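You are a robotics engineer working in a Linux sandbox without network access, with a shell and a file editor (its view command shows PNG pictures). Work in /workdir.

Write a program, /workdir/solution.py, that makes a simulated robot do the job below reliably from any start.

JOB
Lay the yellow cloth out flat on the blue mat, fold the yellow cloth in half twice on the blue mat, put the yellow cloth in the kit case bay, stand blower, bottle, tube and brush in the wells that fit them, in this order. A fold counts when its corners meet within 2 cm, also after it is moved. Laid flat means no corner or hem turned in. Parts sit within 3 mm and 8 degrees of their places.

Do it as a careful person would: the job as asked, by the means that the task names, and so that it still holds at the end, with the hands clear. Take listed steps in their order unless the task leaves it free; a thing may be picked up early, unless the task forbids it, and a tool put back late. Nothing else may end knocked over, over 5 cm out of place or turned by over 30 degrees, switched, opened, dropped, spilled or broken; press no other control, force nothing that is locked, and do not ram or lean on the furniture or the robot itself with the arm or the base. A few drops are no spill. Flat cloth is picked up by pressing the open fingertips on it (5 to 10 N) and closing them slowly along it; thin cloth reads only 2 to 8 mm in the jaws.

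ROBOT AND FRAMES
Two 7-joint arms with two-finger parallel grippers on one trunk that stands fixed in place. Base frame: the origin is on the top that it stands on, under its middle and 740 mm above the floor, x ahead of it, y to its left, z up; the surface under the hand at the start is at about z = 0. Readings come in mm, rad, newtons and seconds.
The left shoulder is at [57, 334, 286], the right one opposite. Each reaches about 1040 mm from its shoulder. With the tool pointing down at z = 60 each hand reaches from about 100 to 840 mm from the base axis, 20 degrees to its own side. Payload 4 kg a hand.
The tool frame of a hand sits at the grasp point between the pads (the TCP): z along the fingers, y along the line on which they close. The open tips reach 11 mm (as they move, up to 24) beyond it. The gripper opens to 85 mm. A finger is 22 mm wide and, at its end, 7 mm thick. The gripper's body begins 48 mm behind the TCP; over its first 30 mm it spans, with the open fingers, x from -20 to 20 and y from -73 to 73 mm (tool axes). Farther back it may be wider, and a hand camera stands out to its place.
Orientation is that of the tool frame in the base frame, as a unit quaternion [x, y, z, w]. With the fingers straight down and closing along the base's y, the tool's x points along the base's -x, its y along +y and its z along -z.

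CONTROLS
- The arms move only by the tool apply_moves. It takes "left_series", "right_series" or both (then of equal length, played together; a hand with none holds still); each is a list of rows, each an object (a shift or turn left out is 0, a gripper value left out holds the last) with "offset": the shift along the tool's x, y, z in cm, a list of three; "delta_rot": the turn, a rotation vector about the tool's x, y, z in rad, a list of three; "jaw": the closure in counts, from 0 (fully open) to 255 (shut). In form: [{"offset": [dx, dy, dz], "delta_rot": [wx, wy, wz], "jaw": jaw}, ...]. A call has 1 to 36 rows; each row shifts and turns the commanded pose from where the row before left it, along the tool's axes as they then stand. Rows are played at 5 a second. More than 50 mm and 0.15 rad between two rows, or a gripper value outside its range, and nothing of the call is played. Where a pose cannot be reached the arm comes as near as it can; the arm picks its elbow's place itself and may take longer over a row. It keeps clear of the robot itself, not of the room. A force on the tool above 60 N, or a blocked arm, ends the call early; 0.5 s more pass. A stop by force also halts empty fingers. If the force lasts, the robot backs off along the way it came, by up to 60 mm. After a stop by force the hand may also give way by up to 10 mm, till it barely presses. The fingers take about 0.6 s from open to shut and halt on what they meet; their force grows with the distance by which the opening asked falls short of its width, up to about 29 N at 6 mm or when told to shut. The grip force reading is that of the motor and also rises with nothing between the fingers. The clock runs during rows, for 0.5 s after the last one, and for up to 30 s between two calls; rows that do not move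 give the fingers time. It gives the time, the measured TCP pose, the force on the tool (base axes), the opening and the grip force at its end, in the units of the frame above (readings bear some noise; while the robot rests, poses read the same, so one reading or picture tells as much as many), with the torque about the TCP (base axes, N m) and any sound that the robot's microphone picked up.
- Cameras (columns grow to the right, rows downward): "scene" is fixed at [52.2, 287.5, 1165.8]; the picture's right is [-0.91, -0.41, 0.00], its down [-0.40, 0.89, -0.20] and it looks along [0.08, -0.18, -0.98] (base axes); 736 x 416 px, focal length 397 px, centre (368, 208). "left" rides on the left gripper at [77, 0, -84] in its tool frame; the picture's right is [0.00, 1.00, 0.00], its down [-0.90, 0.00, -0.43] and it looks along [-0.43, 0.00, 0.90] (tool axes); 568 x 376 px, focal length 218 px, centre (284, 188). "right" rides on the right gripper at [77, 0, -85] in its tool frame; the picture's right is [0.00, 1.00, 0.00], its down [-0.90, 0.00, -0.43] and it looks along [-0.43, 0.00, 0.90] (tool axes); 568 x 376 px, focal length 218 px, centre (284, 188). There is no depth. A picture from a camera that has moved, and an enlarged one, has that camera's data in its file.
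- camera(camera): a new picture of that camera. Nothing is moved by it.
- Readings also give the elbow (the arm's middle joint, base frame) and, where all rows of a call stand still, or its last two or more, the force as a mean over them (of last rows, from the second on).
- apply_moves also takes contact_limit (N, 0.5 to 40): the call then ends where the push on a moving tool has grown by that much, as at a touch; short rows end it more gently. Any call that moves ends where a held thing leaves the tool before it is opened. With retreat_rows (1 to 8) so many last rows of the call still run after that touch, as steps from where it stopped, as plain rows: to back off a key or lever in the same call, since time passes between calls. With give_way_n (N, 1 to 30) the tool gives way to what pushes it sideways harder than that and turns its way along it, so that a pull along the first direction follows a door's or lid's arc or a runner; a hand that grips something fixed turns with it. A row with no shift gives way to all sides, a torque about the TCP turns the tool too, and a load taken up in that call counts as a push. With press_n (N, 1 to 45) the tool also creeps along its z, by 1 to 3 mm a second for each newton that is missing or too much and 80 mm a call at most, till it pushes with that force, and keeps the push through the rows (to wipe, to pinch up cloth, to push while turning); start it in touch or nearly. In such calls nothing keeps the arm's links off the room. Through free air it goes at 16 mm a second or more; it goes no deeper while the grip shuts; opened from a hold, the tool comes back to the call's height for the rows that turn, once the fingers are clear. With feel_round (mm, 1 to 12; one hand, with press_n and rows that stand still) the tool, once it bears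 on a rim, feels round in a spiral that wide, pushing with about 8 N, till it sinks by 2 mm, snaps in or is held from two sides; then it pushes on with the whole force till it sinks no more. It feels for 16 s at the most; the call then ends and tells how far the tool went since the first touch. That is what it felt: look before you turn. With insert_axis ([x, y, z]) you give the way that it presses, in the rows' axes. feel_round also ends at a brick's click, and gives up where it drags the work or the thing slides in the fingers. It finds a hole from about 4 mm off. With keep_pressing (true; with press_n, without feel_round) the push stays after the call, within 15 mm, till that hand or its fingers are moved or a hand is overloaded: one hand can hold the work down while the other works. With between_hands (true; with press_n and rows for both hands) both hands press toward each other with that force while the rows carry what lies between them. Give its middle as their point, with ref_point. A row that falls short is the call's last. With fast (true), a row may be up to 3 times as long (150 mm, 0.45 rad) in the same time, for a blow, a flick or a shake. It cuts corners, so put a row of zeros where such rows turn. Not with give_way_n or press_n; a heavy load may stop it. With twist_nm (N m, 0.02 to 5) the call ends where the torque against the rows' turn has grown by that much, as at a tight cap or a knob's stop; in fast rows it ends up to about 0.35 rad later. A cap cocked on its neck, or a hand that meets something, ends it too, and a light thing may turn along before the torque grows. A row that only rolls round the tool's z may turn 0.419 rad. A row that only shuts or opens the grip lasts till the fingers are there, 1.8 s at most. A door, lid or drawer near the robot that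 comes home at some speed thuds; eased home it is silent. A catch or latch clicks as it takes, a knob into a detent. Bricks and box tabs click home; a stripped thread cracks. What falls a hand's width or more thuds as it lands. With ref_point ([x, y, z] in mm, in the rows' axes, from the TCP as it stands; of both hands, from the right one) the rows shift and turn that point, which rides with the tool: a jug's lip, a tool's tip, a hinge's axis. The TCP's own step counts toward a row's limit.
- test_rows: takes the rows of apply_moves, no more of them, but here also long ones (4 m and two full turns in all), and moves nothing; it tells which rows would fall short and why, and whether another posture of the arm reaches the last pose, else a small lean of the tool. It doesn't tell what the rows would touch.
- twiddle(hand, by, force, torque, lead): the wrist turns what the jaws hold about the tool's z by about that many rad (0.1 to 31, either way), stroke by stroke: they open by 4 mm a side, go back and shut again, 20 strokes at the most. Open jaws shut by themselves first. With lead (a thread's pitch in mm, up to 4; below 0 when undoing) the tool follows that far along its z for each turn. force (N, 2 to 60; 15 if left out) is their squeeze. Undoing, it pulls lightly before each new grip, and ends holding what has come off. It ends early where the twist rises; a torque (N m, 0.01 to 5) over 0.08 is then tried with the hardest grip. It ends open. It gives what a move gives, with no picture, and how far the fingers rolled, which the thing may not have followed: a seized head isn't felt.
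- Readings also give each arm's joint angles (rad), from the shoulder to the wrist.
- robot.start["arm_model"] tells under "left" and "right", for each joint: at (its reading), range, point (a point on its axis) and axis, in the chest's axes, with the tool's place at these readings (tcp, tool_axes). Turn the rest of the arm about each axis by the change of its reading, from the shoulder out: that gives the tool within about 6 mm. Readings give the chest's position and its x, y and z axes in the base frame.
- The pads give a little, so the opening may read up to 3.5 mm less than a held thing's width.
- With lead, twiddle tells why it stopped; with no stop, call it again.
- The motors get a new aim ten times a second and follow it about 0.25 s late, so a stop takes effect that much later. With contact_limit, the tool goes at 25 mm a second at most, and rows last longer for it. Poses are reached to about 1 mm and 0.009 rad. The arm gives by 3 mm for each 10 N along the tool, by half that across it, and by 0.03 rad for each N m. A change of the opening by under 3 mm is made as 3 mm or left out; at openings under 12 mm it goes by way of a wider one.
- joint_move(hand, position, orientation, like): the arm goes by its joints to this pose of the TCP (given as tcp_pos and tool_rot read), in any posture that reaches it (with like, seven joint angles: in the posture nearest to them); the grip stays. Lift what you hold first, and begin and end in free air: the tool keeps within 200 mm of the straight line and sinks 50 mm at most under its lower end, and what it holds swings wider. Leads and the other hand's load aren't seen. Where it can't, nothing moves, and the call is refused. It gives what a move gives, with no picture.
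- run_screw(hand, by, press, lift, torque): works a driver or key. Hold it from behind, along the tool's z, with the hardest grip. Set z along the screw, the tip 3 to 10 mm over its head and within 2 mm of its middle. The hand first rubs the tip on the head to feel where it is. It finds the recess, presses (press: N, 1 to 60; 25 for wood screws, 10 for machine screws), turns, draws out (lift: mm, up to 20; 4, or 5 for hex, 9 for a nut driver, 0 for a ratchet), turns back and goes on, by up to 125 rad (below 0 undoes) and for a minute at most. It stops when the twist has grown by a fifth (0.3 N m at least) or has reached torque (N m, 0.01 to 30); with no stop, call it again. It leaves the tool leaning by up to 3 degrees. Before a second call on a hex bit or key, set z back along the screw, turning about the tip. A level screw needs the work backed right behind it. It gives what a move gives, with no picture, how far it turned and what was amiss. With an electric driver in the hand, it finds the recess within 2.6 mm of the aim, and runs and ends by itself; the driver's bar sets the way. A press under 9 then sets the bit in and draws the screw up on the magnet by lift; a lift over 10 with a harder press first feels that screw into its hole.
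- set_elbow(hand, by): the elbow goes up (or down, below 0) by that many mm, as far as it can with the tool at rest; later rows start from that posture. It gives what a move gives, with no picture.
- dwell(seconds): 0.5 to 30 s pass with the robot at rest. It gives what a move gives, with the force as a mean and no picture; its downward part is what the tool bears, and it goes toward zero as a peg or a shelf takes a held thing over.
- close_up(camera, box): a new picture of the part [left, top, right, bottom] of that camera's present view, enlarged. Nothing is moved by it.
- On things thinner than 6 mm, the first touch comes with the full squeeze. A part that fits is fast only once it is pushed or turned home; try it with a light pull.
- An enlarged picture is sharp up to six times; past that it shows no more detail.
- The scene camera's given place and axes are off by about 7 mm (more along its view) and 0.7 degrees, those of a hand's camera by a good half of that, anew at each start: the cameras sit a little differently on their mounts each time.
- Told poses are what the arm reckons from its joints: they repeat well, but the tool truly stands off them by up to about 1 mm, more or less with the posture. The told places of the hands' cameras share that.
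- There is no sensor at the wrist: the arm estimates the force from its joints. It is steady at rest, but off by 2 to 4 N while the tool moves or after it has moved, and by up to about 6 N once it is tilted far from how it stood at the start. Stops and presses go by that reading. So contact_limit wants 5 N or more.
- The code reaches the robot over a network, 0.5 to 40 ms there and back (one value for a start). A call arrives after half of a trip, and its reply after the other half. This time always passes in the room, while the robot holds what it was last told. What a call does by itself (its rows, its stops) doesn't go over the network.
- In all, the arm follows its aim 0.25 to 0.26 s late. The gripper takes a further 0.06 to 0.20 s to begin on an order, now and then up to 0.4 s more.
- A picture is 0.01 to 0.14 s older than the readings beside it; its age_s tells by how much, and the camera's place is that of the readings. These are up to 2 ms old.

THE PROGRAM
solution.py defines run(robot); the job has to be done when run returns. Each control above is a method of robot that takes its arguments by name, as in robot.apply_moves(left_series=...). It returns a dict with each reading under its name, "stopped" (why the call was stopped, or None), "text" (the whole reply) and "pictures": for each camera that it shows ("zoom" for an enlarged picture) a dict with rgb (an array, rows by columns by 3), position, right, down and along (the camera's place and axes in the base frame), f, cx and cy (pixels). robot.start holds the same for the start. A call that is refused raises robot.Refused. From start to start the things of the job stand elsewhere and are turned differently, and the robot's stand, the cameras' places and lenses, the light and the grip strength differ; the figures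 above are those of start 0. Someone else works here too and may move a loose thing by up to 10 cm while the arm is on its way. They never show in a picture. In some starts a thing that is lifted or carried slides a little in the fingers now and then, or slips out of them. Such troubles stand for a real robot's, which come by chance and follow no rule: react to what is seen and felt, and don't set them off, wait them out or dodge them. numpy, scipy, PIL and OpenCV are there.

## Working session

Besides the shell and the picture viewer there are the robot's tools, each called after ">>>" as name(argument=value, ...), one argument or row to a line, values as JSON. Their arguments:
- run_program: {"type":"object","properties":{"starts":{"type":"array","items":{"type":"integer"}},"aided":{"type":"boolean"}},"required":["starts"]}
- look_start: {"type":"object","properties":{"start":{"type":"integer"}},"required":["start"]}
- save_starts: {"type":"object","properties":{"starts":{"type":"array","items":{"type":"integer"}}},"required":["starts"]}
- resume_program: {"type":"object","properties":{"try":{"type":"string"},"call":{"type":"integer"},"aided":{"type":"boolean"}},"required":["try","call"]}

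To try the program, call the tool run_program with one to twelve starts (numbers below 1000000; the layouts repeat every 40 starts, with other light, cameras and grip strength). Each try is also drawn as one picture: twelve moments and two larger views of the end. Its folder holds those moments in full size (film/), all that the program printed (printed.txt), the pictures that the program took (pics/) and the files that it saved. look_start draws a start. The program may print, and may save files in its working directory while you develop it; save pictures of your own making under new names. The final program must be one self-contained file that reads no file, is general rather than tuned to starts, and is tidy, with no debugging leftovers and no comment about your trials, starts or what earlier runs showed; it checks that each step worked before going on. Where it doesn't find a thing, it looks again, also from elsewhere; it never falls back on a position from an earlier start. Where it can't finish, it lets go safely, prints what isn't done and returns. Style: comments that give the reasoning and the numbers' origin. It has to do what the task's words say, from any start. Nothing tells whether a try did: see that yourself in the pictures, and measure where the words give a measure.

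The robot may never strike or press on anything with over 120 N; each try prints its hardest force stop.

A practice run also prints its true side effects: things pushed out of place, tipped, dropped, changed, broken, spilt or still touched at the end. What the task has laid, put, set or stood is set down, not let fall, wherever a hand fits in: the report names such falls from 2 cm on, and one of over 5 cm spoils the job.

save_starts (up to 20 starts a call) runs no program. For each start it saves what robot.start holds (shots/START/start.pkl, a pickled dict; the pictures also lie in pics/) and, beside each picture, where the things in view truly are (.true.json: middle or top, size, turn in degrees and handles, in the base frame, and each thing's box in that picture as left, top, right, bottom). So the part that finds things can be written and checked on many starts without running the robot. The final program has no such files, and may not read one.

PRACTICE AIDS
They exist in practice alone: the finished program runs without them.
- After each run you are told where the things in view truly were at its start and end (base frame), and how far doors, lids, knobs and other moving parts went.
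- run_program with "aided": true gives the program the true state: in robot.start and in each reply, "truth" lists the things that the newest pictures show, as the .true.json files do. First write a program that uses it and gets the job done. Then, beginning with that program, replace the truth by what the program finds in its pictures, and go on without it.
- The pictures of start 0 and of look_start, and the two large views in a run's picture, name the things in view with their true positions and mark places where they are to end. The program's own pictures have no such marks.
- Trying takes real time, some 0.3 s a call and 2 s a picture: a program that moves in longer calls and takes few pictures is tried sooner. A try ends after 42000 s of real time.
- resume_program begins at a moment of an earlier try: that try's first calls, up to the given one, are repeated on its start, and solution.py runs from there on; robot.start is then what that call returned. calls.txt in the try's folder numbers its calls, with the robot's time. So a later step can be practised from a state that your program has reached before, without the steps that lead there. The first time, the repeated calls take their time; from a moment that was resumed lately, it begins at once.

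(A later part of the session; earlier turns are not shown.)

```bash
cd /workdir; cat dev/vision.py
```

```text
# ---------------------------------------------------------------- cameras


class View:
    """A picture with its camera. mount corrects the told place (mm) and axes (rad), in the camera's axes."""

    def __init__(self, camera, picture, mount, mat_hue=None):
        self.camera, self.picture, self.mat_hue = camera, picture, mat_hue
        told = np.column_stack([picture["right"], picture["down"], picture["along"]])
        self.axes = told @ Rotation.from_rotvec(mount[3:]).as_matrix()
        self.position = picture["position"] + told @ mount[:3]
        self.f, self.centre = picture["f"], np.array([picture["cx"], picture["cy"]])
        self.size = np.array(picture["rgb"].shape[1::-1])

    def project(self, points):
        local = (np.asarray(points, float) - self.position) @ self.axes
        return self.centre + self.f * local[..., :2] / np.maximum(local[..., 2:], 1.0)

    def on_plane(self, pixels, z):
        flat = (np.asarray(pixels, float) - self.centre) / self.f
        rays = at_height(flat, 1.0) @ self.axes.T
        return (self.position + rays * (z - self.position[2]) / rays[..., 2:])[..., :2]

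    def shows(self, points):
        pixels = self.project(points)
        return np.all((pixels > 1) & (pixels < self.size - 1), axis=-1)

    def clear_of_hand(self, points, gap=0.28):
        """Whether the fingers leave these points in sight. As slopes off the camera's axis, their
        tips begin 0.11 to 0.16 below it, and fully open they stand 0.28 to either side."""
        slopes = (self.project(points) - self.centre) / self.f
        return (slopes[..., 1] < 0.09) | (np.abs(slopes[..., 0]) < gap) & (slopes[..., 1] < 0.65)

    def sample(self, layer, points):
        """A layer's values at a 2-D array of points in the room; 0 outside the picture."""
        pixels = (self.project(points) - 0.5).astype(np.float32)
        return cv2.remap(layer.astype(np.float32), pixels[..., 0], pixels[..., 1], cv2.INTER_LINEAR)

    @cached_property
    def rgb(self):
        return cv2.GaussianBlur(self.picture["rgb"].astype(np.float32), (0, 0), 0.6)

    @cached_property
    def whiteness(self):
        """The weakest channel: high on white and pale grey alone, low on all colours and on black."""
        return self.rgb.min(axis=2)

    @cached_property
    def hsv(self):
        return cv2.split(cv2.cvtColor(self.rgb / 255, cv2.COLOR_RGB2HSV))

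    @cached_property
    def blue(self):
        hue, saturation, value = self.hsv
        return (hue > 190) & (hue < 250) & (saturation > 0.27) & (value > 0.07)

    @cached_property
    def colours(self):
        """Masks by hue, which holds under any light. The mat's own brightness parts pale from dark,
        and the bottle's cap is 8 degrees of hue off the mat."""
        hue, saturation, value = self.hsv
        lit, mat = value > 0.07, self.blue & (hue < (self.mat_hue or 215) + 5)
        level = np.median(value[mat]) if mat.sum() > 2000 else 0.55
        blue = self.blue & (value > 0.3 * level)
        return {"blue": blue,
                "cap": blue & ~mat,
                "yellow": (hue > 35) & (hue < 80) & (saturation > 0.33) & lit,
                "deep yellow": (hue > 35) & (hue < 70) & (saturation > 0.53) & lit,  # leaves out cardboard
                "red": ((hue > 335) | (hue < 11)) & (saturation > 0.45) & lit,
                "orange": (hue > 5) & (hue < 34) & (saturation > 0.5) & lit,
                "green": (hue > 110) & (hue < 185) & (saturation > 0.4) & lit,
                "pale": (saturation < 0.27) & (value > 0.45 * level),
                "dark": ~blue & (value < 0.7 * level) & ((saturation < 0.45) | (value < 0.15))}


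class Eyes:
    """Takes pictures, and keeps each camera's correction."""

    def __init__(self, robot, arms):
        self.robot, self.arms = robot, arms
        self.mounts = {hand: np.zeros(6) for hand in HANDS}
        self.first = robot.start["pictures"]
        self.first_pose = {hand: arms.pose(hand) for hand in HANDS}
        self.mat_hues = {}

    def view(self, camera, picture):
        return View(camera, picture, self.mounts[camera], self.mat_hues.get(camera))

    def expected(self, camera):
        """The camera's present geometry, without a new picture: a hand's camera rides with the tool."""
        picture = dict(self.first[camera])
        then, now = self.first_pose[camera], self.arms.pose(camera)
        turn = now.axes @ then.axes.T
        picture.update({axis: turn @ picture[axis] for axis in ("right", "down", "along")},
                       position=now.pos + turn @ (picture["position"] - then.pos))
        return self.view(camera, picture)

    def look(self, camera, points=None):
        """A new picture; with points, enlarged to what it takes to show them."""
        if points is not None:
            whole = self.expected(camera)
            pixels = whole.project(np.reshape(points, (-1, 3)))
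            low, high = (np.clip(bound, 0, whole.size) for bound in (pixels.min(axis=0), pixels.max(axis=0)))
            share = max(np.max((high - low) / whole.size), 1 / 6)  # no more detail past six times
            if share < 0.9:
                half = share * whole.size / 2
                middle = np.clip((low + high) / 2, half, whole.size - half)
                box = [int(round(edge)) for edge in (*(middle - half), *(middle + half))]
                return self.view(camera, self.robot.close_up(camera=camera, box=box)["pictures"]["zoom"])
        view = self.view(camera, self.robot.camera(camera=camera)["pictures"][camera])
        if camera not in self.mat_hues and view.blue.mean() > 0.1:
            view.mat_hue = self.mat_hues[camera] = float(np.median(view.hsv[0][view.blue]))
        return view


def grid(low, high, pitch):
    """Points over a rectangle of the table, as rows along x by columns along y."""
    return np.stack(np.meshgrid(*(np.arange(a, b, pitch) for a, b in zip(low, high)), indexing="ij"), axis=-1)


def box_round(centre, half, low, high):
    """The eight corners of an upright box."""
    return np.array([at_height(centre[:2] + np.array(signs) * half, z)
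                     for signs in itertools.product((-1, 1), repeat=2) for z in (low, high)])


# ---------------------------------------------------------------- the kit case and the mat

# Measured in rectified close-ups, from the case's middle, with x pointing from the wells to the bay.
CASE_HALF = np.array([148.0, 115.0])
CASE_TOP, CASE_FLOOR = 28.0, 4.0
STRIP_MIDDLE, STRIP_HALF = np.array([-112.0, 0.0]), np.array([32.0, 111.0])
BAY_MIDDLE, BAY_HALF = np.array([32.0, 0.0]), np.array([110.0, 109.0])
RIM_Z = 26.7  # the foot of a well's chamfer, which is the edge that shows
WELLS = {"blower": (-80.0, 20.2), "bottle": (-14.5, 15.7), "tube": (39.0, 11.7), "brush": (85.0, 8.7)}  # y, radius


@dataclass(frozen=True, eq=False)
class Case:
    centre: np.ndarray
    turn: float

    @property
    def axes(self):
        return np.array([heading(self.turn), heading(self.turn + 90)])

    def place(self, local):
        return self.centre + np.asarray(local) @ self.axes

    def local(self, xy):
        return (np.asarray(xy)[..., :2] - self.centre) @ self.axes.T

    def well(self, name):
        return self.place([STRIP_MIDDLE[0], WELLS[name][0]])

    def in_bay(self, xy, margin=0.0):
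        return bool(np.all(np.abs(self.local(xy) - BAY_MIDDLE) < BAY_HALF - margin))

    def ground(self, xy):
        """The height of what a thing rests on there: the mat, the folded cloth in the bay, or the case's top."""
        if self.in_bay(xy):
            return CASE_FLOOR + 5
        return CASE_TOP if np.all(np.abs(self.local(xy)) < CASE_HALF) else 0.0

    def outline(self):
        return self.place(CASE_HALF * [[1, 1], [-1, 1], [-1, -1], [1, -1]])

    def strip_box(self, margin=25.0):
        return at_height(self.place(STRIP_MIDDLE + (STRIP_HALF + margin) * [[1, 1], [-1, 1], [-1, -1], [1, -1]]),
                         CASE_TOP)


def match_case(view, turns=range(-60, 61, 4)):
    """The case, to a few mm, by matching its pale strip with the four dark wells; and the match (0 to 1)."""
    pitch, reach = 3.0, 135.0
    points = grid((-60, -400), (660, 720), pitch)
    plan = view.sample(view.whiteness, at_height(points, CASE_TOP))
    best = (None, 0.0)
    for turn in turns:
        local = Case(np.zeros(2), turn).local(grid((-reach, -reach), (reach + 1, reach + 1), pitch))
        pale = np.all(np.abs(local) < STRIP_HALF, axis=-1)
        for y, radius in WELLS.values():
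            pale &= np.linalg.norm(local - [0, y], axis=-1) > radius
        used = np.all(np.abs(local) < STRIP_HALF + [25, 5], axis=-1).astype(np.float32)
        pattern = used * (pale - pale.sum() / used.sum()).astype(np.float32)
        total, squares, product = (cv2.matchTemplate(image, kernel, cv2.TM_CCORR)
                                   for image, kernel in ((plan, used), (plan ** 2, used), (plan, pattern)))
        spread = np.maximum(squares - total ** 2 / used.sum(), 100.0 * used.sum())  # a floor of 10 grey levels
        scores = product / np.sqrt(spread * np.sum(pattern ** 2))
        peak = np.unravel_index(np.argmax(scores), scores.shape)
        if scores[peak] > best[1]:
            best = (Case(points[peak] + reach - STRIP_MIDDLE[0] * heading(turn), turn), float(scores[peak]))
    return best


def measure_well(view, guess, radius):
    """The middle of an empty well near guess, from its rim; None if most of the rim doesn't show."""
    rays = heading(np.arange(0, 360, 7.5)).T
    centre = np.array(guess, float)
    for play in (8.0, 3.5):
        radii = np.arange(radius + play, radius - play, -0.1)
        points = at_height(centre + rays[:, None] * radii[:, None], RIM_Z)
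        profiles = ndimage.gaussian_filter1d(view.sample(view.whiteness, points), 3, axis=1)
        level = np.percentile(profiles[:, 0], 75)
        rim = []
        for ray, profile, seen in zip(rays, profiles, view.shows(points).all(axis=1)):
            # Coming from the pale top, the rim is the steepest place of the first clear fall.
            fallen = np.flatnonzero(profile < 0.75 * profile[0])
            if seen and profile[0] > 0.7 * level and len(fallen):
                near = slice(max(fallen[0] - 10, 0), fallen[0] + 10)
                rim.append(centre + ray * radii[near][np.argmin(np.gradient(profile)[near])])
        if len(rim) < len(rays) / 2:
            return None
        fit = least_squares(lambda c: np.linalg.norm(rim - c[:2], axis=1) - c[2], [*centre, radius],
                            loss="cauchy", f_scale=0.3)
        centre = fit.x[:2]
    round_enough = np.sum(np.abs(fit.fun) < 0.7) > 0.6 * len(rays) and abs(fit.x[2] - radius) < 1.2 + 0.04 * radius
    return centre if round_enough else None


def measure_wells(view, case, names=WELLS):
    found = {name: measure_well(view, case.well(name), WELLS[name][1]) for name in names}
    return {name: centre for name, centre in found.items() if centre is not None}


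def fit_case(case, wells):
    """The case moved onto the measured wells; one well alone leaves its turn as it was."""
    def misfit(x):
        trial = Case(x[:2], x[2])
        return np.concatenate([trial.well(name) - centre for name, centre in wells.items()]
                              + [[0.05 * (x[2] - case.turn)]])
    x = least_squares(misfit, [*case.centre, case.turn]).x
    return Case(x[:2], x[2])


def mat_border(view, axis):
    """Points where the blue ends at the mat's white border: its far edge (axis 0) or right edge (axis 1)."""
    out, across = (np.arange(300.0, 800.0, 0.5), np.arange(-300.0, 200.0, 20.0)) if axis == 0 else \
                  (np.arange(-150.0, -650.0, -0.5), np.arange(150.0, 470.0, 15.0))
    points = np.stack(np.meshgrid(out, across), axis=-1)[..., ::1 - 2 * axis]
    blue, white = (view.sample(layer, at_height(points, 0)) for layer in (view.colours["blue"], view.whiteness))
    seen, border = view.shows(at_height(points, 0)), []
    for line in range(len(across)):
        # The mat's edge has 15 mm of blue before it and something brighter right behind it.
        solid = np.flatnonzero(ndimage.minimum_filter1d(blue[line], 30, origin=14) > 0.5)
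        if len(solid) and solid[-1] + 14 < len(out) and seen[line, solid[-1] + 14]:
            near = slice(solid[-1] - 8, solid[-1] + 14)
            low, high = white[line, near].min(), white[line, near].max()
            if high > 1.4 * low:
                border.append(points[line, near][np.argmax(white[line, near] > (low + high) / 2)])
    return np.reshape(border, (-1, 2))


def calibrate(eyes, views, case):
    """Corrects the cameras so that all views agree on the wells and on the mat's two free edges.
    Returns the case and the mat's far x and right y."""
    # The stated errors of place (mm) and axes (rad) hold back what the views don't settle.
    doubt = np.array([4.0] * 3 + [0.007] * 3)
    borders = [[mat_border(view, axis) for axis in (0, 1)] for view in views]
    edges = []
    for axis in (0, 1):
        # Things that stand before an edge give stray points; the edge is where most points agree.
        places = np.concatenate([pair[axis][:, axis] for pair in borders])
        backing = np.sum(np.abs(places[:, None] - places) < 6, axis=1)
        if backing.max(initial=0) < 8:
            raise Trouble("the edges of the blue mat weren't found")
        edges.append(places[np.argmax(backing)])
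    sightings = []
    for view, pair in zip(views, borders):
        rough, match = match_case(view, [case.turn + more for more in (-2, 0, 2)])
        wells = measure_wells(view, rough) if match > 0.5 else {}
        pair = [pair[axis][np.abs(pair[axis][:, axis] - edges[axis]) < 14] for axis in (0, 1)]
        sightings.append((view, list(wells), view.project(at_height(np.reshape(list(wells.values()), (-1, 2)), RIM_Z)),
                          [view.project(at_height(border, 0)) for border in pair]))
    for hand in HANDS:
        if not any(view.camera == hand and len(names) >= 3 for view, names, _, _ in sightings):
            raise Trouble(f"the {hand} camera didn't find the wells")

    def misfit(x):
        mounts, trial = dict(zip(HANDS, x[:12].reshape(2, 6) * doubt)), Case(x[12:14], x[14])
        normals, errors = Case(np.zeros(2), x[17]).axes, [x[:12]]
        for old, names, wells, borders in sightings:
            view = View(old.camera, old.picture, mounts[old.camera])
            # Weighted so that a well counts as 0.7 mm off (the arm's own error), a whole edge as 1 mm.
            truly = np.reshape([trial.well(name) for name in names], (-1, 2))
            errors.append((view.on_plane(wells, RIM_Z) - truly).ravel() / 0.7)
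            errors += [(view.on_plane(borders[axis], 0) @ normals[axis] - x[15 + axis]) / 3.0 for axis in (0, 1)]
        return np.concatenate(errors)

    start = np.concatenate([np.zeros(12), case.centre, [case.turn], edges, [0.0]])
    x = least_squares(misfit, least_squares(misfit, start).x, loss="cauchy", f_scale=1.5).x
    eyes.mounts = dict(zip(HANDS, x[:12].reshape(2, 6) * doubt))
    return Case(x[12:14], x[14]), x[15], x[16]


# ---------------------------------------------------------------- blower, bottle, tube and brush

# Each is a stack of cones, measured in side views: (lower z, radius, upper z, radius, colour).
SHAPES = {
    "blower": [(0, 19, 24, 19, "red"), (24, 19, 33, 23, "red"), (33, 23, 46, 25, "red"), (46, 25, 58, 22.5, "red"),
               (58, 22.5, 68, 17, "red"), (68, 17, 75, 7, "red"), (75, 6, 84, 4.5, "dark"), (84, 3, 116, 1.8, "dark")],
    "bottle": [(0, 15, 57, 15, "pale"), (57, 15, 60, 12.5, "pale"), (60, 9, 80, 9, "cap")],
    "tube": [(0, 11, 66, 11, "green"), (66, 12, 80, 12, "pale")],
    "brush": [(0, 8, 46, 8, "orange"), (46, 6.5, 54, 6.5, "pale"), (54, 5.5, 66, 6.5, "dark"), (66, 6.5, 74, 4, "dark")],
}
RING = heading(np.arange(0, 360, 15)).T
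BY_CASE = ("dark", "pale")  # the colours that surround a thing at the case


@dataclass(frozen=True, eq=False)
class Thing:
    name: str
    foot: np.ndarray
    axis: np.ndarray

    @property
    def height(self):
        return SHAPES[self.name][-1][2]

    @property
    def radius(self):
        return max(cone[1] for cone in SHAPES[self.name])

    @property
    def upright(self):
        return self.axis[2] > np.cos(np.radians(20))

    def point(self, height):
        return self.foot + height * self.axis

    @cached_property
    def rims(self):
        """Points round the lower and upper end of each of its cones."""
        across = unit(np.cross(self.axis, [0.6, 0.48, 0.64]))  # any direction off its axis will do
        ring = RING @ [across, np.cross(self.axis, across)]
        return np.array([np.vstack([self.point(z0) + r0 * ring, self.point(z1) + r1 * ring])
                         for z0, r0, z1, r1, _ in SHAPES[self.name]])

    @cached_property
    def balls(self):
        """Balls that fill it, and points on its rims."""
        heights = np.arange(4.0, self.height, 8.0)
        profile = np.reshape([cone[:4] for cone in SHAPES[self.name]], (-1, 2)).T
        radii = np.minimum(np.interp(heights, *profile), np.minimum(heights, self.height - heights))
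        rims = self.rims[:, ::3].reshape(-1, 3)
        return np.vstack([self.foot + heights[:, None] * self.axis, rims]), np.append(radii, np.zeros(len(rims)))

    def box(self, margin):
        middle = self.point(self.height / 2)
        half = self.radius + margin + np.abs(self.axis[:2]) * self.height / 2
        return box_round(middle, half, self.foot[2] - 10, self.point(self.height)[2] + 10)


def standing(name, xy, z=0.0):
    return Thing(name, at_height(xy, z), UP)


def lying(name, middle, pointing, z=0.0):
    """A thing on its side. The blower's bulb lifts its axis: 6 mm over the 46 from its foot."""
    slope = 6 / 46 if name == "blower" else 0.0
    axis = unit(at_height(heading(pointing), slope))
    return Thing(name, at_height(middle - 40 * axis[:2], z + SHAPES[name][0][1]), axis)


def agreement(view, thing, around_too=("dark",)):
    """How well the thing, drawn into the view, covers its colours and no more: up to 1. Some colours
    may be found around it too: fingers and shadows are dark, and the wells' strip is pale."""
    cones, outlines = SHAPES[thing.name], view.project(thing.rims) - 0.5
    eye = (view.position - thing.foot) @ thing.axis
    far_first = sorted(range(len(cones)), key=lambda i: -abs((cones[i][0] + cones[i][2]) / 2 - eye))
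    rim = int(np.clip(3.0 * view.f / np.linalg.norm(thing.point(40) - view.position), 2, 12))  # 3 mm
    low = np.maximum(outlines.min(axis=(0, 1)).astype(int) - rim, 0)
    high = np.minimum(outlines.max(axis=(0, 1)).astype(int) + rim + 2, view.size)
    if np.any(high - low < 2 * rim + 2):
        return 0.0
    drawn = np.zeros((high - low)[::-1], np.uint8)
    colours = list(dict.fromkeys(cone[4] for cone in cones))
    for i in far_first:
        hull = cv2.convexHull(np.round((outlines[i] - low) * 16).astype(np.int32))
        cv2.fillConvexPoly(drawn, hull, 1 + colours.index(cones[i][4]), shift=4)
    window = np.s_[low[1]:high[1], low[0]:high[0]]
    score = 0.0
    for label, colour in enumerate(colours, 1):
        mask, part = view.colours[colour][window], drawn == label
        around = (cv2.dilate(part.astype(np.uint8), np.ones((2 * rim + 1,) * 2, np.uint8)) > 0) & (drawn == 0)
        spill = mask[around].mean() if around.any() and colour not in around_too else 0.0
        if colour == "green" and np.sum(mask & part) > 0.15 * part.sum():  # the tube wears a white label
            mask = mask | view.colours["pale"][window]
        score += np.sum(mask & part) - spill * part.sum()
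    area = cv2.contourArea(cv2.convexHull(outlines.reshape(-1, 2).astype(np.float32)))
    return score / max(np.count_nonzero(drawn), 0.7 * area, 1.0)


def refine(views, make, start, steps, rounds=5, result=None, around_too=("dark",)):
    """Climbs from start, with steps that halve each round, to the x whose thing make(x) the views
    agree with best. Returns that thing, or result(x), and the agreement."""
    def score(x):
        thing = make(x)
        return sum(agreement(view, thing, around_too) for view in views) / len(views)
    x, best = np.array(start, float), score(np.array(start, float))
    for halving in range(rounds):
        moves = np.vstack([np.diag(steps), -np.diag(steps)]) / 2 ** halving
        for _ in range(8):
            scores = [score(x + move) for move in moves]
            if max(scores) <= best:
                break
            x, best = x + moves[np.argmax(scores)], max(scores)
    return (result or make)(x), best


def in_well(view, name, well):
    """Whether the view shows the thing in its well. A free fit would slide off onto the pale strip, so only
    the well's own place is tried. The bottle is as pale as that strip, but it hides the dark hole."""
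    places = grid(well - 2, well + 3, 2.0).reshape(-1, 2)
    hole = view.sample(view.colours["dark"], at_height(well + WELLS[name][1] / 2 * RING[None], CASE_TOP))
    return hole.mean() < 0.7 and max(agreement(view, standing(name, place, CASE_FLOOR), BY_CASE) for place in places) > 0.6


def candidates(view, name, low, high):
    """Places inside the rectangle at which the view has a patch of the thing's telling colours."""
    marks = {"blower": [("red", 42)], "bottle": [("pale", 35), ("cap", 72)],
             "tube": [("green", 30), ("pale", 76)], "brush": [("orange", 28)]}[name]
    places = []
    for colour, z in marks:
        inside = np.zeros(view.size[::-1], np.uint8)
        rectangle = grid(low, np.add(high, 1), 20.0).reshape(-1, 2)
        seen = rectangle[view.shows(at_height(rectangle, z))]
        if len(seen) < 3:
            continue
        cv2.fillConvexPoly(inside, cv2.convexHull(view.project(at_height(seen, z)).astype(np.int32)), 1)
        _, _, stats, middles = cv2.connectedComponentsWithStats(view.colours[colour] * inside)
        spots = view.on_plane(middles[1:] + 0.5, z)
        depth = (at_height(spots, z) - view.position) @ view.axes[:, 2]
        areas = stats[1:, cv2.CC_STAT_AREA] * (depth / view.f) ** 2  # mm2
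        places += [spots[i] for i in np.argsort(-areas) if 40 < areas[i] < 9000][:4]
    return places


def find_thing(views, name, low, high, ground):
    """The thing, standing or fallen, inside the rectangle, and how well the two best views agree with it."""
    def rated(thing):
        scores = sorted(agreement(view, thing) for view in views if view.shows(thing.point(40)))
        return (float(np.mean(scores[-2:])) if scores else 0.0), thing

    def best_of(trials, make, steps):
        results = []
        for x in sorted(trials, key=lambda x: -rated(make(x))[0])[:3]:
            showing = [view for view in views if view.shows(make(x).point(40))]
            if showing:
                results.append(rated(refine(showing, make, x, steps, rounds=4)[0]))
        return max(results, key=lambda result: result[0], default=(0.0, None))

    places = [place for view in views for place in candidates(view, name, low, high)]
    score, thing = best_of(places, lambda x: standing(name, x, ground(x)), [6.0, 6.0])
    if score < 0.7:
        trials = [(*place, pointing) for place in places for pointing in range(0, 360, 45)]
        fallen = best_of(trials, lambda x: lying(name, x[:2], x[2], ground(x)), [10.0, 10.0, 20.0])
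        if fallen[0] > score + 0.05:
            score, thing = fallen
    return thing, score
```

```bash
cd /workdir; cat dev/outline.py dev/hang.py dev/spy.py dev/lib3.py dev/fold.py dev/full.py
```

```text
# ---------------------------------------------------------------- the cloth's outline

CLOTH = 310.0  # its side, measured when it lies flat


@dataclass(frozen=True, eq=False)
class Edge:
    """A straight stretch of the outline, with the cloth on its left."""
    start: np.ndarray
    end: np.ndarray

    @property
    def length(self):
        return float(np.linalg.norm(self.end - self.start))

    @property
    def along(self):
        return unit(self.end - self.start)

    @property
    def inward(self):
        return left_of(self.along)

    @property
    def middle(self):
        return (self.start + self.end) / 2


@dataclass(frozen=True, eq=False)
class Corner:
    """Where two straight stretches meet; gap is how far the outline stays short of that point."""
    tip: np.ndarray
    before: Edge
    after: Edge
    gap: float

    @property
    def angle(self):
        return 180.0 - wrap(bearing(self.after.along) - bearing(self.before.along))

    @property
    def inward(self):
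        return unit(self.after.along - self.before.along)


def fit_line(points):
    middle = points.mean(axis=0)
    along = np.linalg.svd(points - middle, full_matrices=False)[2][0]
    return middle, along * np.sign(along @ (points[-1] - points[0]))


def meeting(first, second):
    """Where two lines, each a point and a direction, cross."""
    (p, u), (q, v) = first, second
    return p + u * ((q - p) @ left_of(v)) / (u @ left_of(v) or 1e-9)


def largest_patch(cover):
    """The largest patch of a plan with 1 mm cells, and its border: anticlockwise, a point each mm."""
    labels, count = ndimage.label(ndimage.binary_opening(cover > 0.5))
    areas = np.bincount(labels.ravel())[1:]
    if count == 0 or areas.max() < 1500:
        raise Trouble("the yellow cloth wasn't found")
    mask = ndimage.binary_fill_holes(labels == 1 + np.argmax(areas))
    contours, _ = cv2.findContours(mask.astype(np.uint8), cv2.RETR_EXTERNAL, cv2.CHAIN_APPROX_NONE)
    line = ndimage.gaussian_filter1d(max(contours, key=len)[:, 0, ::-1].astype(float), 1.5, axis=0, mode="wrap")
    if cv2.contourArea(line.astype(np.float32), oriented=True) < 0:
        line = line[::-1]
    line = np.vstack([line, line[:1]])
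    way = np.concatenate([[0], np.cumsum(np.linalg.norm(np.diff(line, axis=0), axis=1))])
    return mask, np.column_stack([np.interp(np.arange(0, way[-1], 1.0), way, line[:, axis]) for axis in (0, 1)])


def bends_of(line):
    """How far a border turns outward at each point, between the 12 mm before and the 12 mm after."""
    back, ahead = line - np.roll(line, 12, axis=0), np.roll(line, -12, axis=0) - line
    return wrap(np.degrees(np.arctan2(ahead[:, 1], ahead[:, 0]) - np.arctan2(back[:, 1], back[:, 0])))


def sharp_bends(line):
    bend = bends_of(line)
    return np.flatnonzero((bend > 35) & (bend == ndimage.maximum_filter1d(bend, 21, mode="wrap")))


class Outline:
    """The cloth's footprint. Raised folds seem to cover more than they do, each view in another
    direction, so a spot counts only if all views that show it are yellow there."""

    def __init__(self, views, low, high, z=1.0):
        points = at_height(grid(low, high, 1.0), z)
        seen = np.array([view.shows(points) & view.clear_of_hand(points) for view in views])
        yellow = np.array([view.sample(view.colours["yellow"], points) for view in views])
        self.mask, line = largest_patch(np.where(seen, yellow, 1.0).min(axis=0) * seen.any(axis=0))
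        self.views, self.low, self.z, self.area = views, np.array(low, float), z, float(self.mask.sum())
        self.line, self.middle = self.low + line, self.low + np.argwhere(self.mask).mean(axis=0)

    def covers(self, xy):
        cells = np.round(np.asarray(xy) - self.low).astype(int)
        inside = np.all((cells >= 0) & (cells < self.mask.shape), axis=-1)
        cells = np.clip(cells, 0, np.array(self.mask.shape) - 1)
        return inside & self.mask[cells[..., 0], cells[..., 1]]

    def run_from(self, index, way, play=1.0):
        """The outline from a tip on, forward (way 1) or back (-1), for as long as it is straight."""
        points = self.line[(index + way * np.arange(5, 340)) % len(self.line)]
        for count in range(16, len(points), 4):
            middle, along = fit_line(points[:count])
            if np.abs((points[:count] - middle) @ left_of(along)).max() > play * (1.5 + 0.015 * count):
                return points[:max(count - int(9 * play), 12)]
        return points

    def rim(self, point, inward):
        """How far inward of this point the cloth begins, over the width of a finger."""
        depths = np.arange(-14, 15)
        spots = point + np.arange(-8, 9, 4)[:, None, None] * left_of(inward) + depths[:, None] * inward
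        return float(np.median(depths[0] - 0.5 + np.sum(~self.covers(spots), axis=1)))

    @cached_property
    def corners(self):
        """The outline's sharp outward bends."""
        corners = []
        for index in sharp_bends(self.line):
            runs = [self.run_from(index, way) for way in (-1, 1)]
            # Near the tip an edge is followed more closely than by the line through all of it.
            before, after = (fit_line(run[:40]) for run in runs)
            if abs(before[1] @ left_of(after[1])) > 0.3:
                tip = meeting(before, after)
                corners.append(Corner(tip, Edge(runs[0][-1], tip), Edge(tip, runs[1][-1]),
                                      float(np.linalg.norm(self.line - tip, axis=1).min())))
        return corners

    def stray(self, edge):
        """How far the outline strays from a straight edge."""
        return cdist(np.linspace(edge.start, edge.end, 40), self.line).min(axis=1).max()

    @property
    def square_corners(self):
        return [corner for corner in self.corners if abs(corner.angle - 90) < 20 and corner.gap < 7
                and min(corner.before.length, corner.after.length) > 25]

    @cached_property
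    def hems(self):
        """Whole sides of the cloth that lie free between two square corners, each with its flaws in mm."""
        hems = []
        for first, second in itertools.permutations(self.square_corners, 2):
            edge = Edge(first.tip, second.tip)
            if (abs(edge.length - CLOTH) < 25 and self.stray(edge) < 25
                    and min(first.after.along @ edge.along, second.before.along @ edge.along) > 0.93):
                hems.append((edge, abs(edge.length - CLOTH) + first.gap + second.gap
                             + (abs(first.angle - 90) + abs(second.angle - 90)) / 2))
        return hems

    @cached_property
    def hem_parts(self):
        """The fairly straight stretches that begin at a square corner."""
        parts = []
        for corner in self.square_corners:
            index = np.argmin(np.linalg.norm(self.line - corner.tip, axis=1))
            parts += [Edge(self.run_from(index, -1, 2)[-1], corner.tip), Edge(corner.tip, self.run_from(index, 1, 2)[-1])]
        return parts

    @cached_property
    def sides(self):
        """The four straight lines that fit the outline best, as edges in anticlockwise order."""
        box = cv2.boxPoints(cv2.minAreaRect(self.line.astype(np.float32))).astype(float)
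        box = box[np.argsort([bearing(point - self.middle) for point in box])]
        ends = [int(np.argmin(np.linalg.norm(self.line - point, axis=1))) for point in box]
        lines = []
        for first, last in zip(ends, np.roll(ends, -1)):
            count = (last - first) % len(self.line)
            lines.append(fit_line(np.roll(self.line, -first, axis=0)[count // 12:max(count - count // 12, 2)]))
        tips = [meeting(lines[i - 1], lines[i]) for i in range(4)]
        return [Edge(tips[i - 1], tips[i]) for i in range(4)]

    @property
    def tips(self):
        """The outline's outermost points toward where its sides meet."""
        return np.array([self.line[np.argmax(self.line @ (side.start - self.middle))] for side in self.sides])

    @property
    def side_pairs(self):
        """The lengths of the opposite sides."""
        return [(self.sides[first].length, self.sides[first + 2].length) for first in (0, 1)]

    @cached_property
    def ears(self):
        """Where two sides meet but the cloth's corner is turned in. The outline then stays far short of
        that point, or it has two bends of about 45 degrees; a corner that lies flat has one of 55 to 90."""
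        ears, bends = [], bends_of(self.line)
        for index, edge in enumerate(self.sides):
            gaps = np.linalg.norm(self.line - edge.start, axis=1)
            if gaps.min() > 12.5 or bends[gaps < gaps.min() + 14].max() < 54:
                ears.append(Corner(edge.start, self.sides[index - 1], edge, float(gaps.min())))
        return ears

    def side(self, outward):
        """The side that faces this way."""
        return min(self.sides, key=lambda edge: edge.inward @ heading(outward))

    def shift_in(self, view, point):
        """How far the cloth round this point has shifted in a new, closer view; None if it isn't there."""
        half, play = 30, 14
        near = grid(point - half, point + half + 0.5, 1.0)
        wide = at_height(grid(point - half - play, point + half + play + 0.5, 1.0), self.z)
        seen = (view.shows(wide) & view.clear_of_hand(wide, 0.08)).astype(np.float32)
        signs = seen * (2 * view.sample(view.colours["yellow"], wide) - 1)
        known = (2.0 * self.covers(near) - 1).astype(np.float32)
        agree = (cv2.matchTemplate(signs, known, cv2.TM_CCORR)
                 / np.maximum(cv2.matchTemplate(seen, np.ones_like(known), cv2.TM_CCORR), 0.4 * known.size))
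        shifts = grid((-play, -play), (play + 1, play + 1), 1.0)
        best = np.unravel_index(np.argmax(agree - 0.002 * np.linalg.norm(shifts, axis=-1)), agree.shape)
        log('shift', R0(shifts[best]), round(float(agree[best]), 2))
        return shifts[best] if agree[best] > 0.7 and np.abs(shifts[best]).max() < play else None
# ---------------------------------------------------------------- the hanging cloth


def turned(points, angle):
    """Points turned about the upright through the origin."""
    return np.asarray(points) @ Rotation.from_euler("z", angle, degrees=True).as_matrix().T


@dataclass(frozen=True, eq=False)
class Tip:
    """A corner or a fold's end that juts out of the hanging cloth. seen is about the number of views
    whose outlines bend there; facing is the bearing in which it juts."""
    point: np.ndarray
    seen: float
    facing: float

    @property
    def distance(self):
        return float(np.linalg.norm(self.point))

    @property
    def promise(self):
        """A tip about one side's length from the grip lies on a hem near the next corner. One that
        juts out far hangs alone; near the axis two corners often hang together like a shut book."""
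        return min(self.seen, 5) + np.linalg.norm(self.point[:2]) / 25 - abs(self.distance - 290) / 22


class Drape:
    """The hanging cloth, from side views at several turns of the holding hand. Its points count
    from the grip, and stand as they do at yaw 0."""
    LOW, HIGH = np.array([-150.0, -450.0]), np.array([150.0, -110.0])  # of the upright plane that a view is drawn on

    def __init__(self, grip, views):
        self.eye, self.across, self.outside, self.bends = {}, {}, {}, {}
        for yaw, view in views.items():
            self.eye[yaw] = turned(view.position - grip, -yaw)
            self.across[yaw] = unit(np.cross(UP, self.eye[yaw]))
            plane = grip + turned(self.from_plane(yaw, grid(self.LOW, self.HIGH, 1.0)), yaw)
            mask, line = largest_patch(view.sample(view.colours["deep yellow"], plane))
            self.outside[yaw] = ndimage.distance_transform_edt(view.shows(plane) & ~mask)
            # The outline also bends where the picture's border cuts it.
            bends, inside = line[sharp_bends(line)], ndimage.binary_erosion(view.shows(plane), iterations=12)
            self.bends[yaw] = self.LOW + bends[inside[tuple(bends.astype(int).T)]]

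    def from_plane(self, yaw, spots):
        return spots[..., :1] * self.across[yaw] + spots[..., 1:] * UP

    def on_plane(self, yaw, points):
        eye = self.eye[yaw]
        rays, normal = points - eye, unit(eye * [1, 1, 0])
        return (eye - rays * (eye @ normal) / (rays @ normal)[..., None]) @ np.array([self.across[yaw], UP]).T

    def misses(self, points):
        """In how many views these points lie off the cloth; 4 mm are allowed for its swaying."""
        gaps = [ndimage.map_coordinates(outside, (self.on_plane(yaw, points) - self.LOW).T, order=1, mode="nearest")
                for yaw, outside in self.outside.items()]
        return np.clip((np.array(gaps) - 4) / 8, 0, 1).sum(axis=0)

    def facing(self, point):
        """Away from the cloth that hangs just above this point."""
        near = grid((-36, -36), (37, 37), 3.0).reshape(-1, 2)
        near = near[np.linalg.norm(near, axis=1) < 36]
        weights = np.exp(-2 * self.misses(point + at_height(near, 20)))
        return bearing(-weights @ near)

    @cached_property
    def tips(self):
        """Each bend of an outline is followed along its line of sight to where most other views bend too."""
        found = []
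        for yaw, bends in self.bends.items():
            for spot in self.from_plane(yaw, bends):
                points = spot + np.arange(-90, 91, 2)[:, None] * unit(spot - self.eye[yaw])
                seen = sum(np.exp(-(cdist(self.on_plane(other, points), self.bends[other]).min(axis=1) / 9) ** 2)
                           for other in self.bends if len(self.bends[other])) - self.misses(points)
                found.append((seen.max(), points[np.argmax(seen)]))
        tips = []
        for seen, point in sorted(found, key=lambda pair: -pair[0]):
            if seen > 1.5 and all(np.linalg.norm(point - tip.point) > 25 for tip in tips):
                tips.append(Tip(point, float(seen), self.facing(point)))
        return tips
import time,pickle,os,traceback,builtins
NAMES={'blower':'air blower','bottle':'lens fluid bottle','tube':'swab tube','brush':'lens brush'}
ROUNDS=12;STOP=None;DEBUG=True
class Done(Exception): pass
class Spy:
    """dev wrapper: logs notable replies and keeps the truth"""
    def __init__(s,robot):
        global SPY;SPY=s
        s._r=robot;s.Refused=robot.Refused;s.start=dict(robot.start);s.truth={};s.clock=0;s.n=0;s.stages=[];s.troubles=[];s.k=0;s.pics=0
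        s.resumed=s.start.get('clock',1)>0
        if s.resumed:
            s.start.update(s.dwell(seconds=.5))
            s.start['pictures']={c:s.camera(camera=c)['pictures'][c] for c in('scene','left','right')}
        s.note(s.start)
    def note(s,r):
        for t in r.get('truth') or []: s.truth[t['name']]=t
        s.clock=r.get('clock',s.clock)
    def __getattr__(s,k):
        f=getattr(s._r,k)
        def g(**kw):
            s.n+=1
            r=f(**kw);s.note(r)
            if k in('apply_moves','dwell','joint_move','set_elbow'):
                extra=[l[:170] for l in r['text'].split('\n') if not l.startswith(('left_','right_','chest','clock','left joints','right joints')) and 'changed by as much' not in l and 'so far' not in l]
                if extra: log('   !',extra)
            if k=='test_rows' and ('every row is in reach' not in r['text'] or 'fall short' in r['text']): log('   test:',r['text'][:260].replace('\n',' '))
            return r
        return g
    def peek(s):
        if s.truth: s.camera(camera='scene')
    def cloth(s):
        t=s.truth.get('yellow cloth')
        return '' if t is None else f"{np.array(t['own_corners']).astype(int).tolist()} top {t['top_z']:.0f} open {t['lies_open']}".replace(', ',',')
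    def spreadof(s):
        if 'yellow cloth' not in s.truth: return ''
        D=cdist(s.corners(),s.corners());pair=min(max(D[0,1],D[2,3]),max(D[0,3],D[1,2]))
        return f'MISS1 {pair:.0f}'*int(pair<80)+f' MISS2 {D.max():.0f}'*int(D.max()<140)
    def corners(s): return np.array(s.truth['yellow cloth']['own_corners'])
    def check_stop(s,c):
        if STOP and STOP(c): raise Done()
def log(*a):
    with open('log.txt','a') as f: builtins.print(f'#{SPY.n} {SPY.clock:.0f}s',*a,file=f)
def print(*a): log('PRINT',*a);SPY.troubles.append(' '.join(map(str,a)))
def R0(x,d=0): return str(np.round(np.array(x,float),d).tolist() if d else np.round(np.array(x,float)).astype(int).tolist()).replace(' ','')
def miss(t):
    u=SPY.truth.get(NAMES[t.name])
    return '' if u is None else 'err'+R0(t.point(t.height/2)-u['centre'],1)+(f"tilt{u['tilt']}" if u['tilt'] else '')
def true_hold(hold,pose): return miss(hold.thing(pose))
def true_well(name,well):
    u=SPY.truth.get('kit case')
    return '' if u is None else R0(well-Case(np.array(u['centre'][:2]),u['yaw']-90).well(name),1)
def dump_hold(views,hold,pose):
    ims=[]
    for v in views:
        im=v.picture['rgb'].copy()
        for p in v.project(hold.thing(pose).rims.reshape(-1,3)): cv2.circle(im,tuple(int(x) for x in np.clip(p,-9999,9999)),0,(255,255,0),1)
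        ims.append(cv2.resize(im,(426,282)))
    cv2.imwrite(f'hold{SPY.n:03d}.jpg',np.hstack(ims)[...,::-1])
def dump(o,c,scale=1.2):
    half=max(np.ptp(o.line,axis=0).max()/2+25,130);scale=240/half;mid=(o.line.min(0)+o.line.max(0))/2
    pts=grid(mid-half,mid+half,1/scale)[::-1,::-1];v=o.views[0];name=f'o{SPY.k:02d}';SPY.k+=1
    im=np.ascontiguousarray(np.dstack([v.sample(v.picture['rgb'][...,k],at_height(pts,o.z)) for k in range(3)]).astype(np.uint8))
    px=lambda p:tuple(int(round(v)) for v in((pts[0,0]-p[:2])*scale)[::-1])
    for p in o.line[::4]: cv2.circle(im,px(p),0,(255,255,255),1)
    for e,f in o.hems: cv2.line(im,px(e.start-5*e.inward),px(e.end-5*e.inward),(0,255,0),1)
    if 'yellow cloth' in SPY.truth:
        for q in SPY.corners(): cv2.circle(im,px(q),3,(255,0,255),1)
    cv2.putText(im,f'{o.area/9e4:.2f} #{SPY.n}',(3,44),0,.6,(255,255,255),1)
    cv2.imwrite(name+'.png',im[...,::-1]);log('look',name)
    pickle.dump([(v.camera,dict(v.picture),SITE.eyes.mounts[v.camera]) for v in o.views]+[SPY.truth.get('yellow cloth')],open(name+'.pkl','wb'))
def key_of(r): return '/workdir/dev/state/%.3f.pkl'%r.start['pictures']['scene']['position'].sum()
def keep(s):
    pickle.dump((s.eyes.mounts,(s.case.centre,s.case.turn),s.far,s.right),open(key_of(s.robot),'wb'))
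def site_for(r):
    global SITE
    SITE=s=Site(r)
    if r.resumed: s.eyes.mounts,c,s.far,s.right=pickle.load(open(key_of(r),'rb'));s.case=Case(*c)
    else: s.survey();keep(s)
    return s
NS=[0]
def dump_scan(grip,views):
    pickle.dump((grip,[(y,v.camera,dict(v.picture),SITE.eyes.mounts[v.camera]) for y,v in views.items()],SPY.truth.get('yellow cloth')),open(f'scan{NS[0]}.pkl','wb'));NS[0]+=1
def guarded(f):
    def run(robot):
        r=Spy(robot)
        try: f(r);end='ok'
        except Done: end='stop'
        except Exception as e: log('\n'.join(l[:160] for l in traceback.format_exc().split('\n') if '^^' not in l and '~~' not in l));end=repr(e)[:150]
        builtins.print(end,f'{r.clock:.0f}s stages',''.join(map(str,r.stages)),'troubles',len(r.troubles))
    return run
def variant():
    import fcntl
    with open('/workdir/dev/state/queue','r+') as f:
        fcntl.flock(f,fcntl.LOCK_EX);L=f.read().strip().split('\n');f.seek(0);f.truncate();f.write('\n'.join(L[1:])+'\n')
    v=eval('dict('+L[0]+')');log('VARIANT',v,time.strftime('%X'));return v
SHOTS=[]
def shot(s,hand,box=None,w=500):
    v=s.eyes.look(hand,box) if box is not None else s.eyes.look(hand)
    im=v.picture['rgb'];im=cv2.resize(im,(w,w*376//568),interpolation=cv2.INTER_AREA)
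    SHOTS.append(im);rows=[SHOTS[i:i+2]+[im*0]*(2-len(SHOTS[i:i+2])) for i in range(0,len(SHOTS),2)]
    cv2.imwrite('side.png',np.vstack([np.hstack(r) for r in rows])[...,::-1]);return v
def arc_pinch(c,poses,opening,slide=(0,0),to=0,step=5,depth=None):
    depth=PRESS if depth is None else depth
    P=lambda w:{h:p.moved(at_height(-np.asarray(slide)*w/opening,-(depth[h] if isinstance(depth,dict) else depth))+(tip_reach(0)-tip_reach(w))*p.axes[:,2]) for h,p in poses.items()}
    a=c.arms;a.go(Step(shifted(P(opening),z=13),speed=120),Step(P(opening),speed=30),Step(rows=2))
    log('F',[R0(a.force(h)) for h in poses],[R0(a.readings[h+'_wrist_torque'],2) for h in poses],'z',R0([(a.pose(h).pos+tip_reach(opening)*a.pose(h).axes[:,2]-tips_of(poses[h]))[2] for h in poses],2),'lean',[R0(a.pose(h).lean-poses[h].lean,2) for h in poses])
    a.go(*(Step(P(w),dict.fromkeys(poses,w)) for w in np.linspace(opening,to,int((opening-to)/step)+1)[1:]),Step(rows=2),Step(shifted(P(to),z=7),speed=30),Step(rows=2))
    log('pinch',[a.width(h) for h in poses]);return {h:a.width(h) for h in poses}
def cached_look(c,key):
    f=f'/workdir/dev/state/outline_{key}.pkl'
    if os.path.exists(f):
        o=Outline.__new__(Outline);o.__dict__.update(pickle.load(open(f,'rb')));return o
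    o=c.look();pickle.dump({k:getattr(o,k) for k in('mask','low','z','area','line','middle')},open(f,'wb'));return o
def both(s,tag,hands=HANDS):
    for h in hands: shot(s,h,w=400)
    SPY.peek();log(tag,SPY.cloth(),SPY.spreadof(),R0(tips_of(s.arms.pose('left'))),[s.arms.width(h) for h in HANDS])

def VAR(): return int(SPY.start['pictures']['scene']['position'].sum()*10)%3
def keep_view(v,*a):
    pickle.dump(((v.camera,dict(v.picture),SITE.eyes.mounts[v.camera]),a,SPY.truth.get('yellow cloth')),open(f'c{SPY.n:03d}.pkl','wb'))
@guarded
def run(r):
    global STOP,ROUNDS
    ROUNDS=40
    STOP=lambda c:r.clock>(300 if c.stage==0 else 520) and c.stage!=4
    s=site_for(r);c=Cloth(s);p=Parts(s)
    p.clear_mat(c.look())
    c.finish()
@guarded
def run(r):
    global STOP,ROUNDS
    ROUNDS=40
    STOP=lambda c:r.clock>(900 if c.stage==0 else 1250) and c.stage!=4
    s=site_for(r);c=Cloth(s);p=Parts(s)
    p.clear_mat(c.look())
    c.finish()
    p.locate()
    for n in WELLS: p.stand(n)
    s.withdraw();both(s,'END',[])
```

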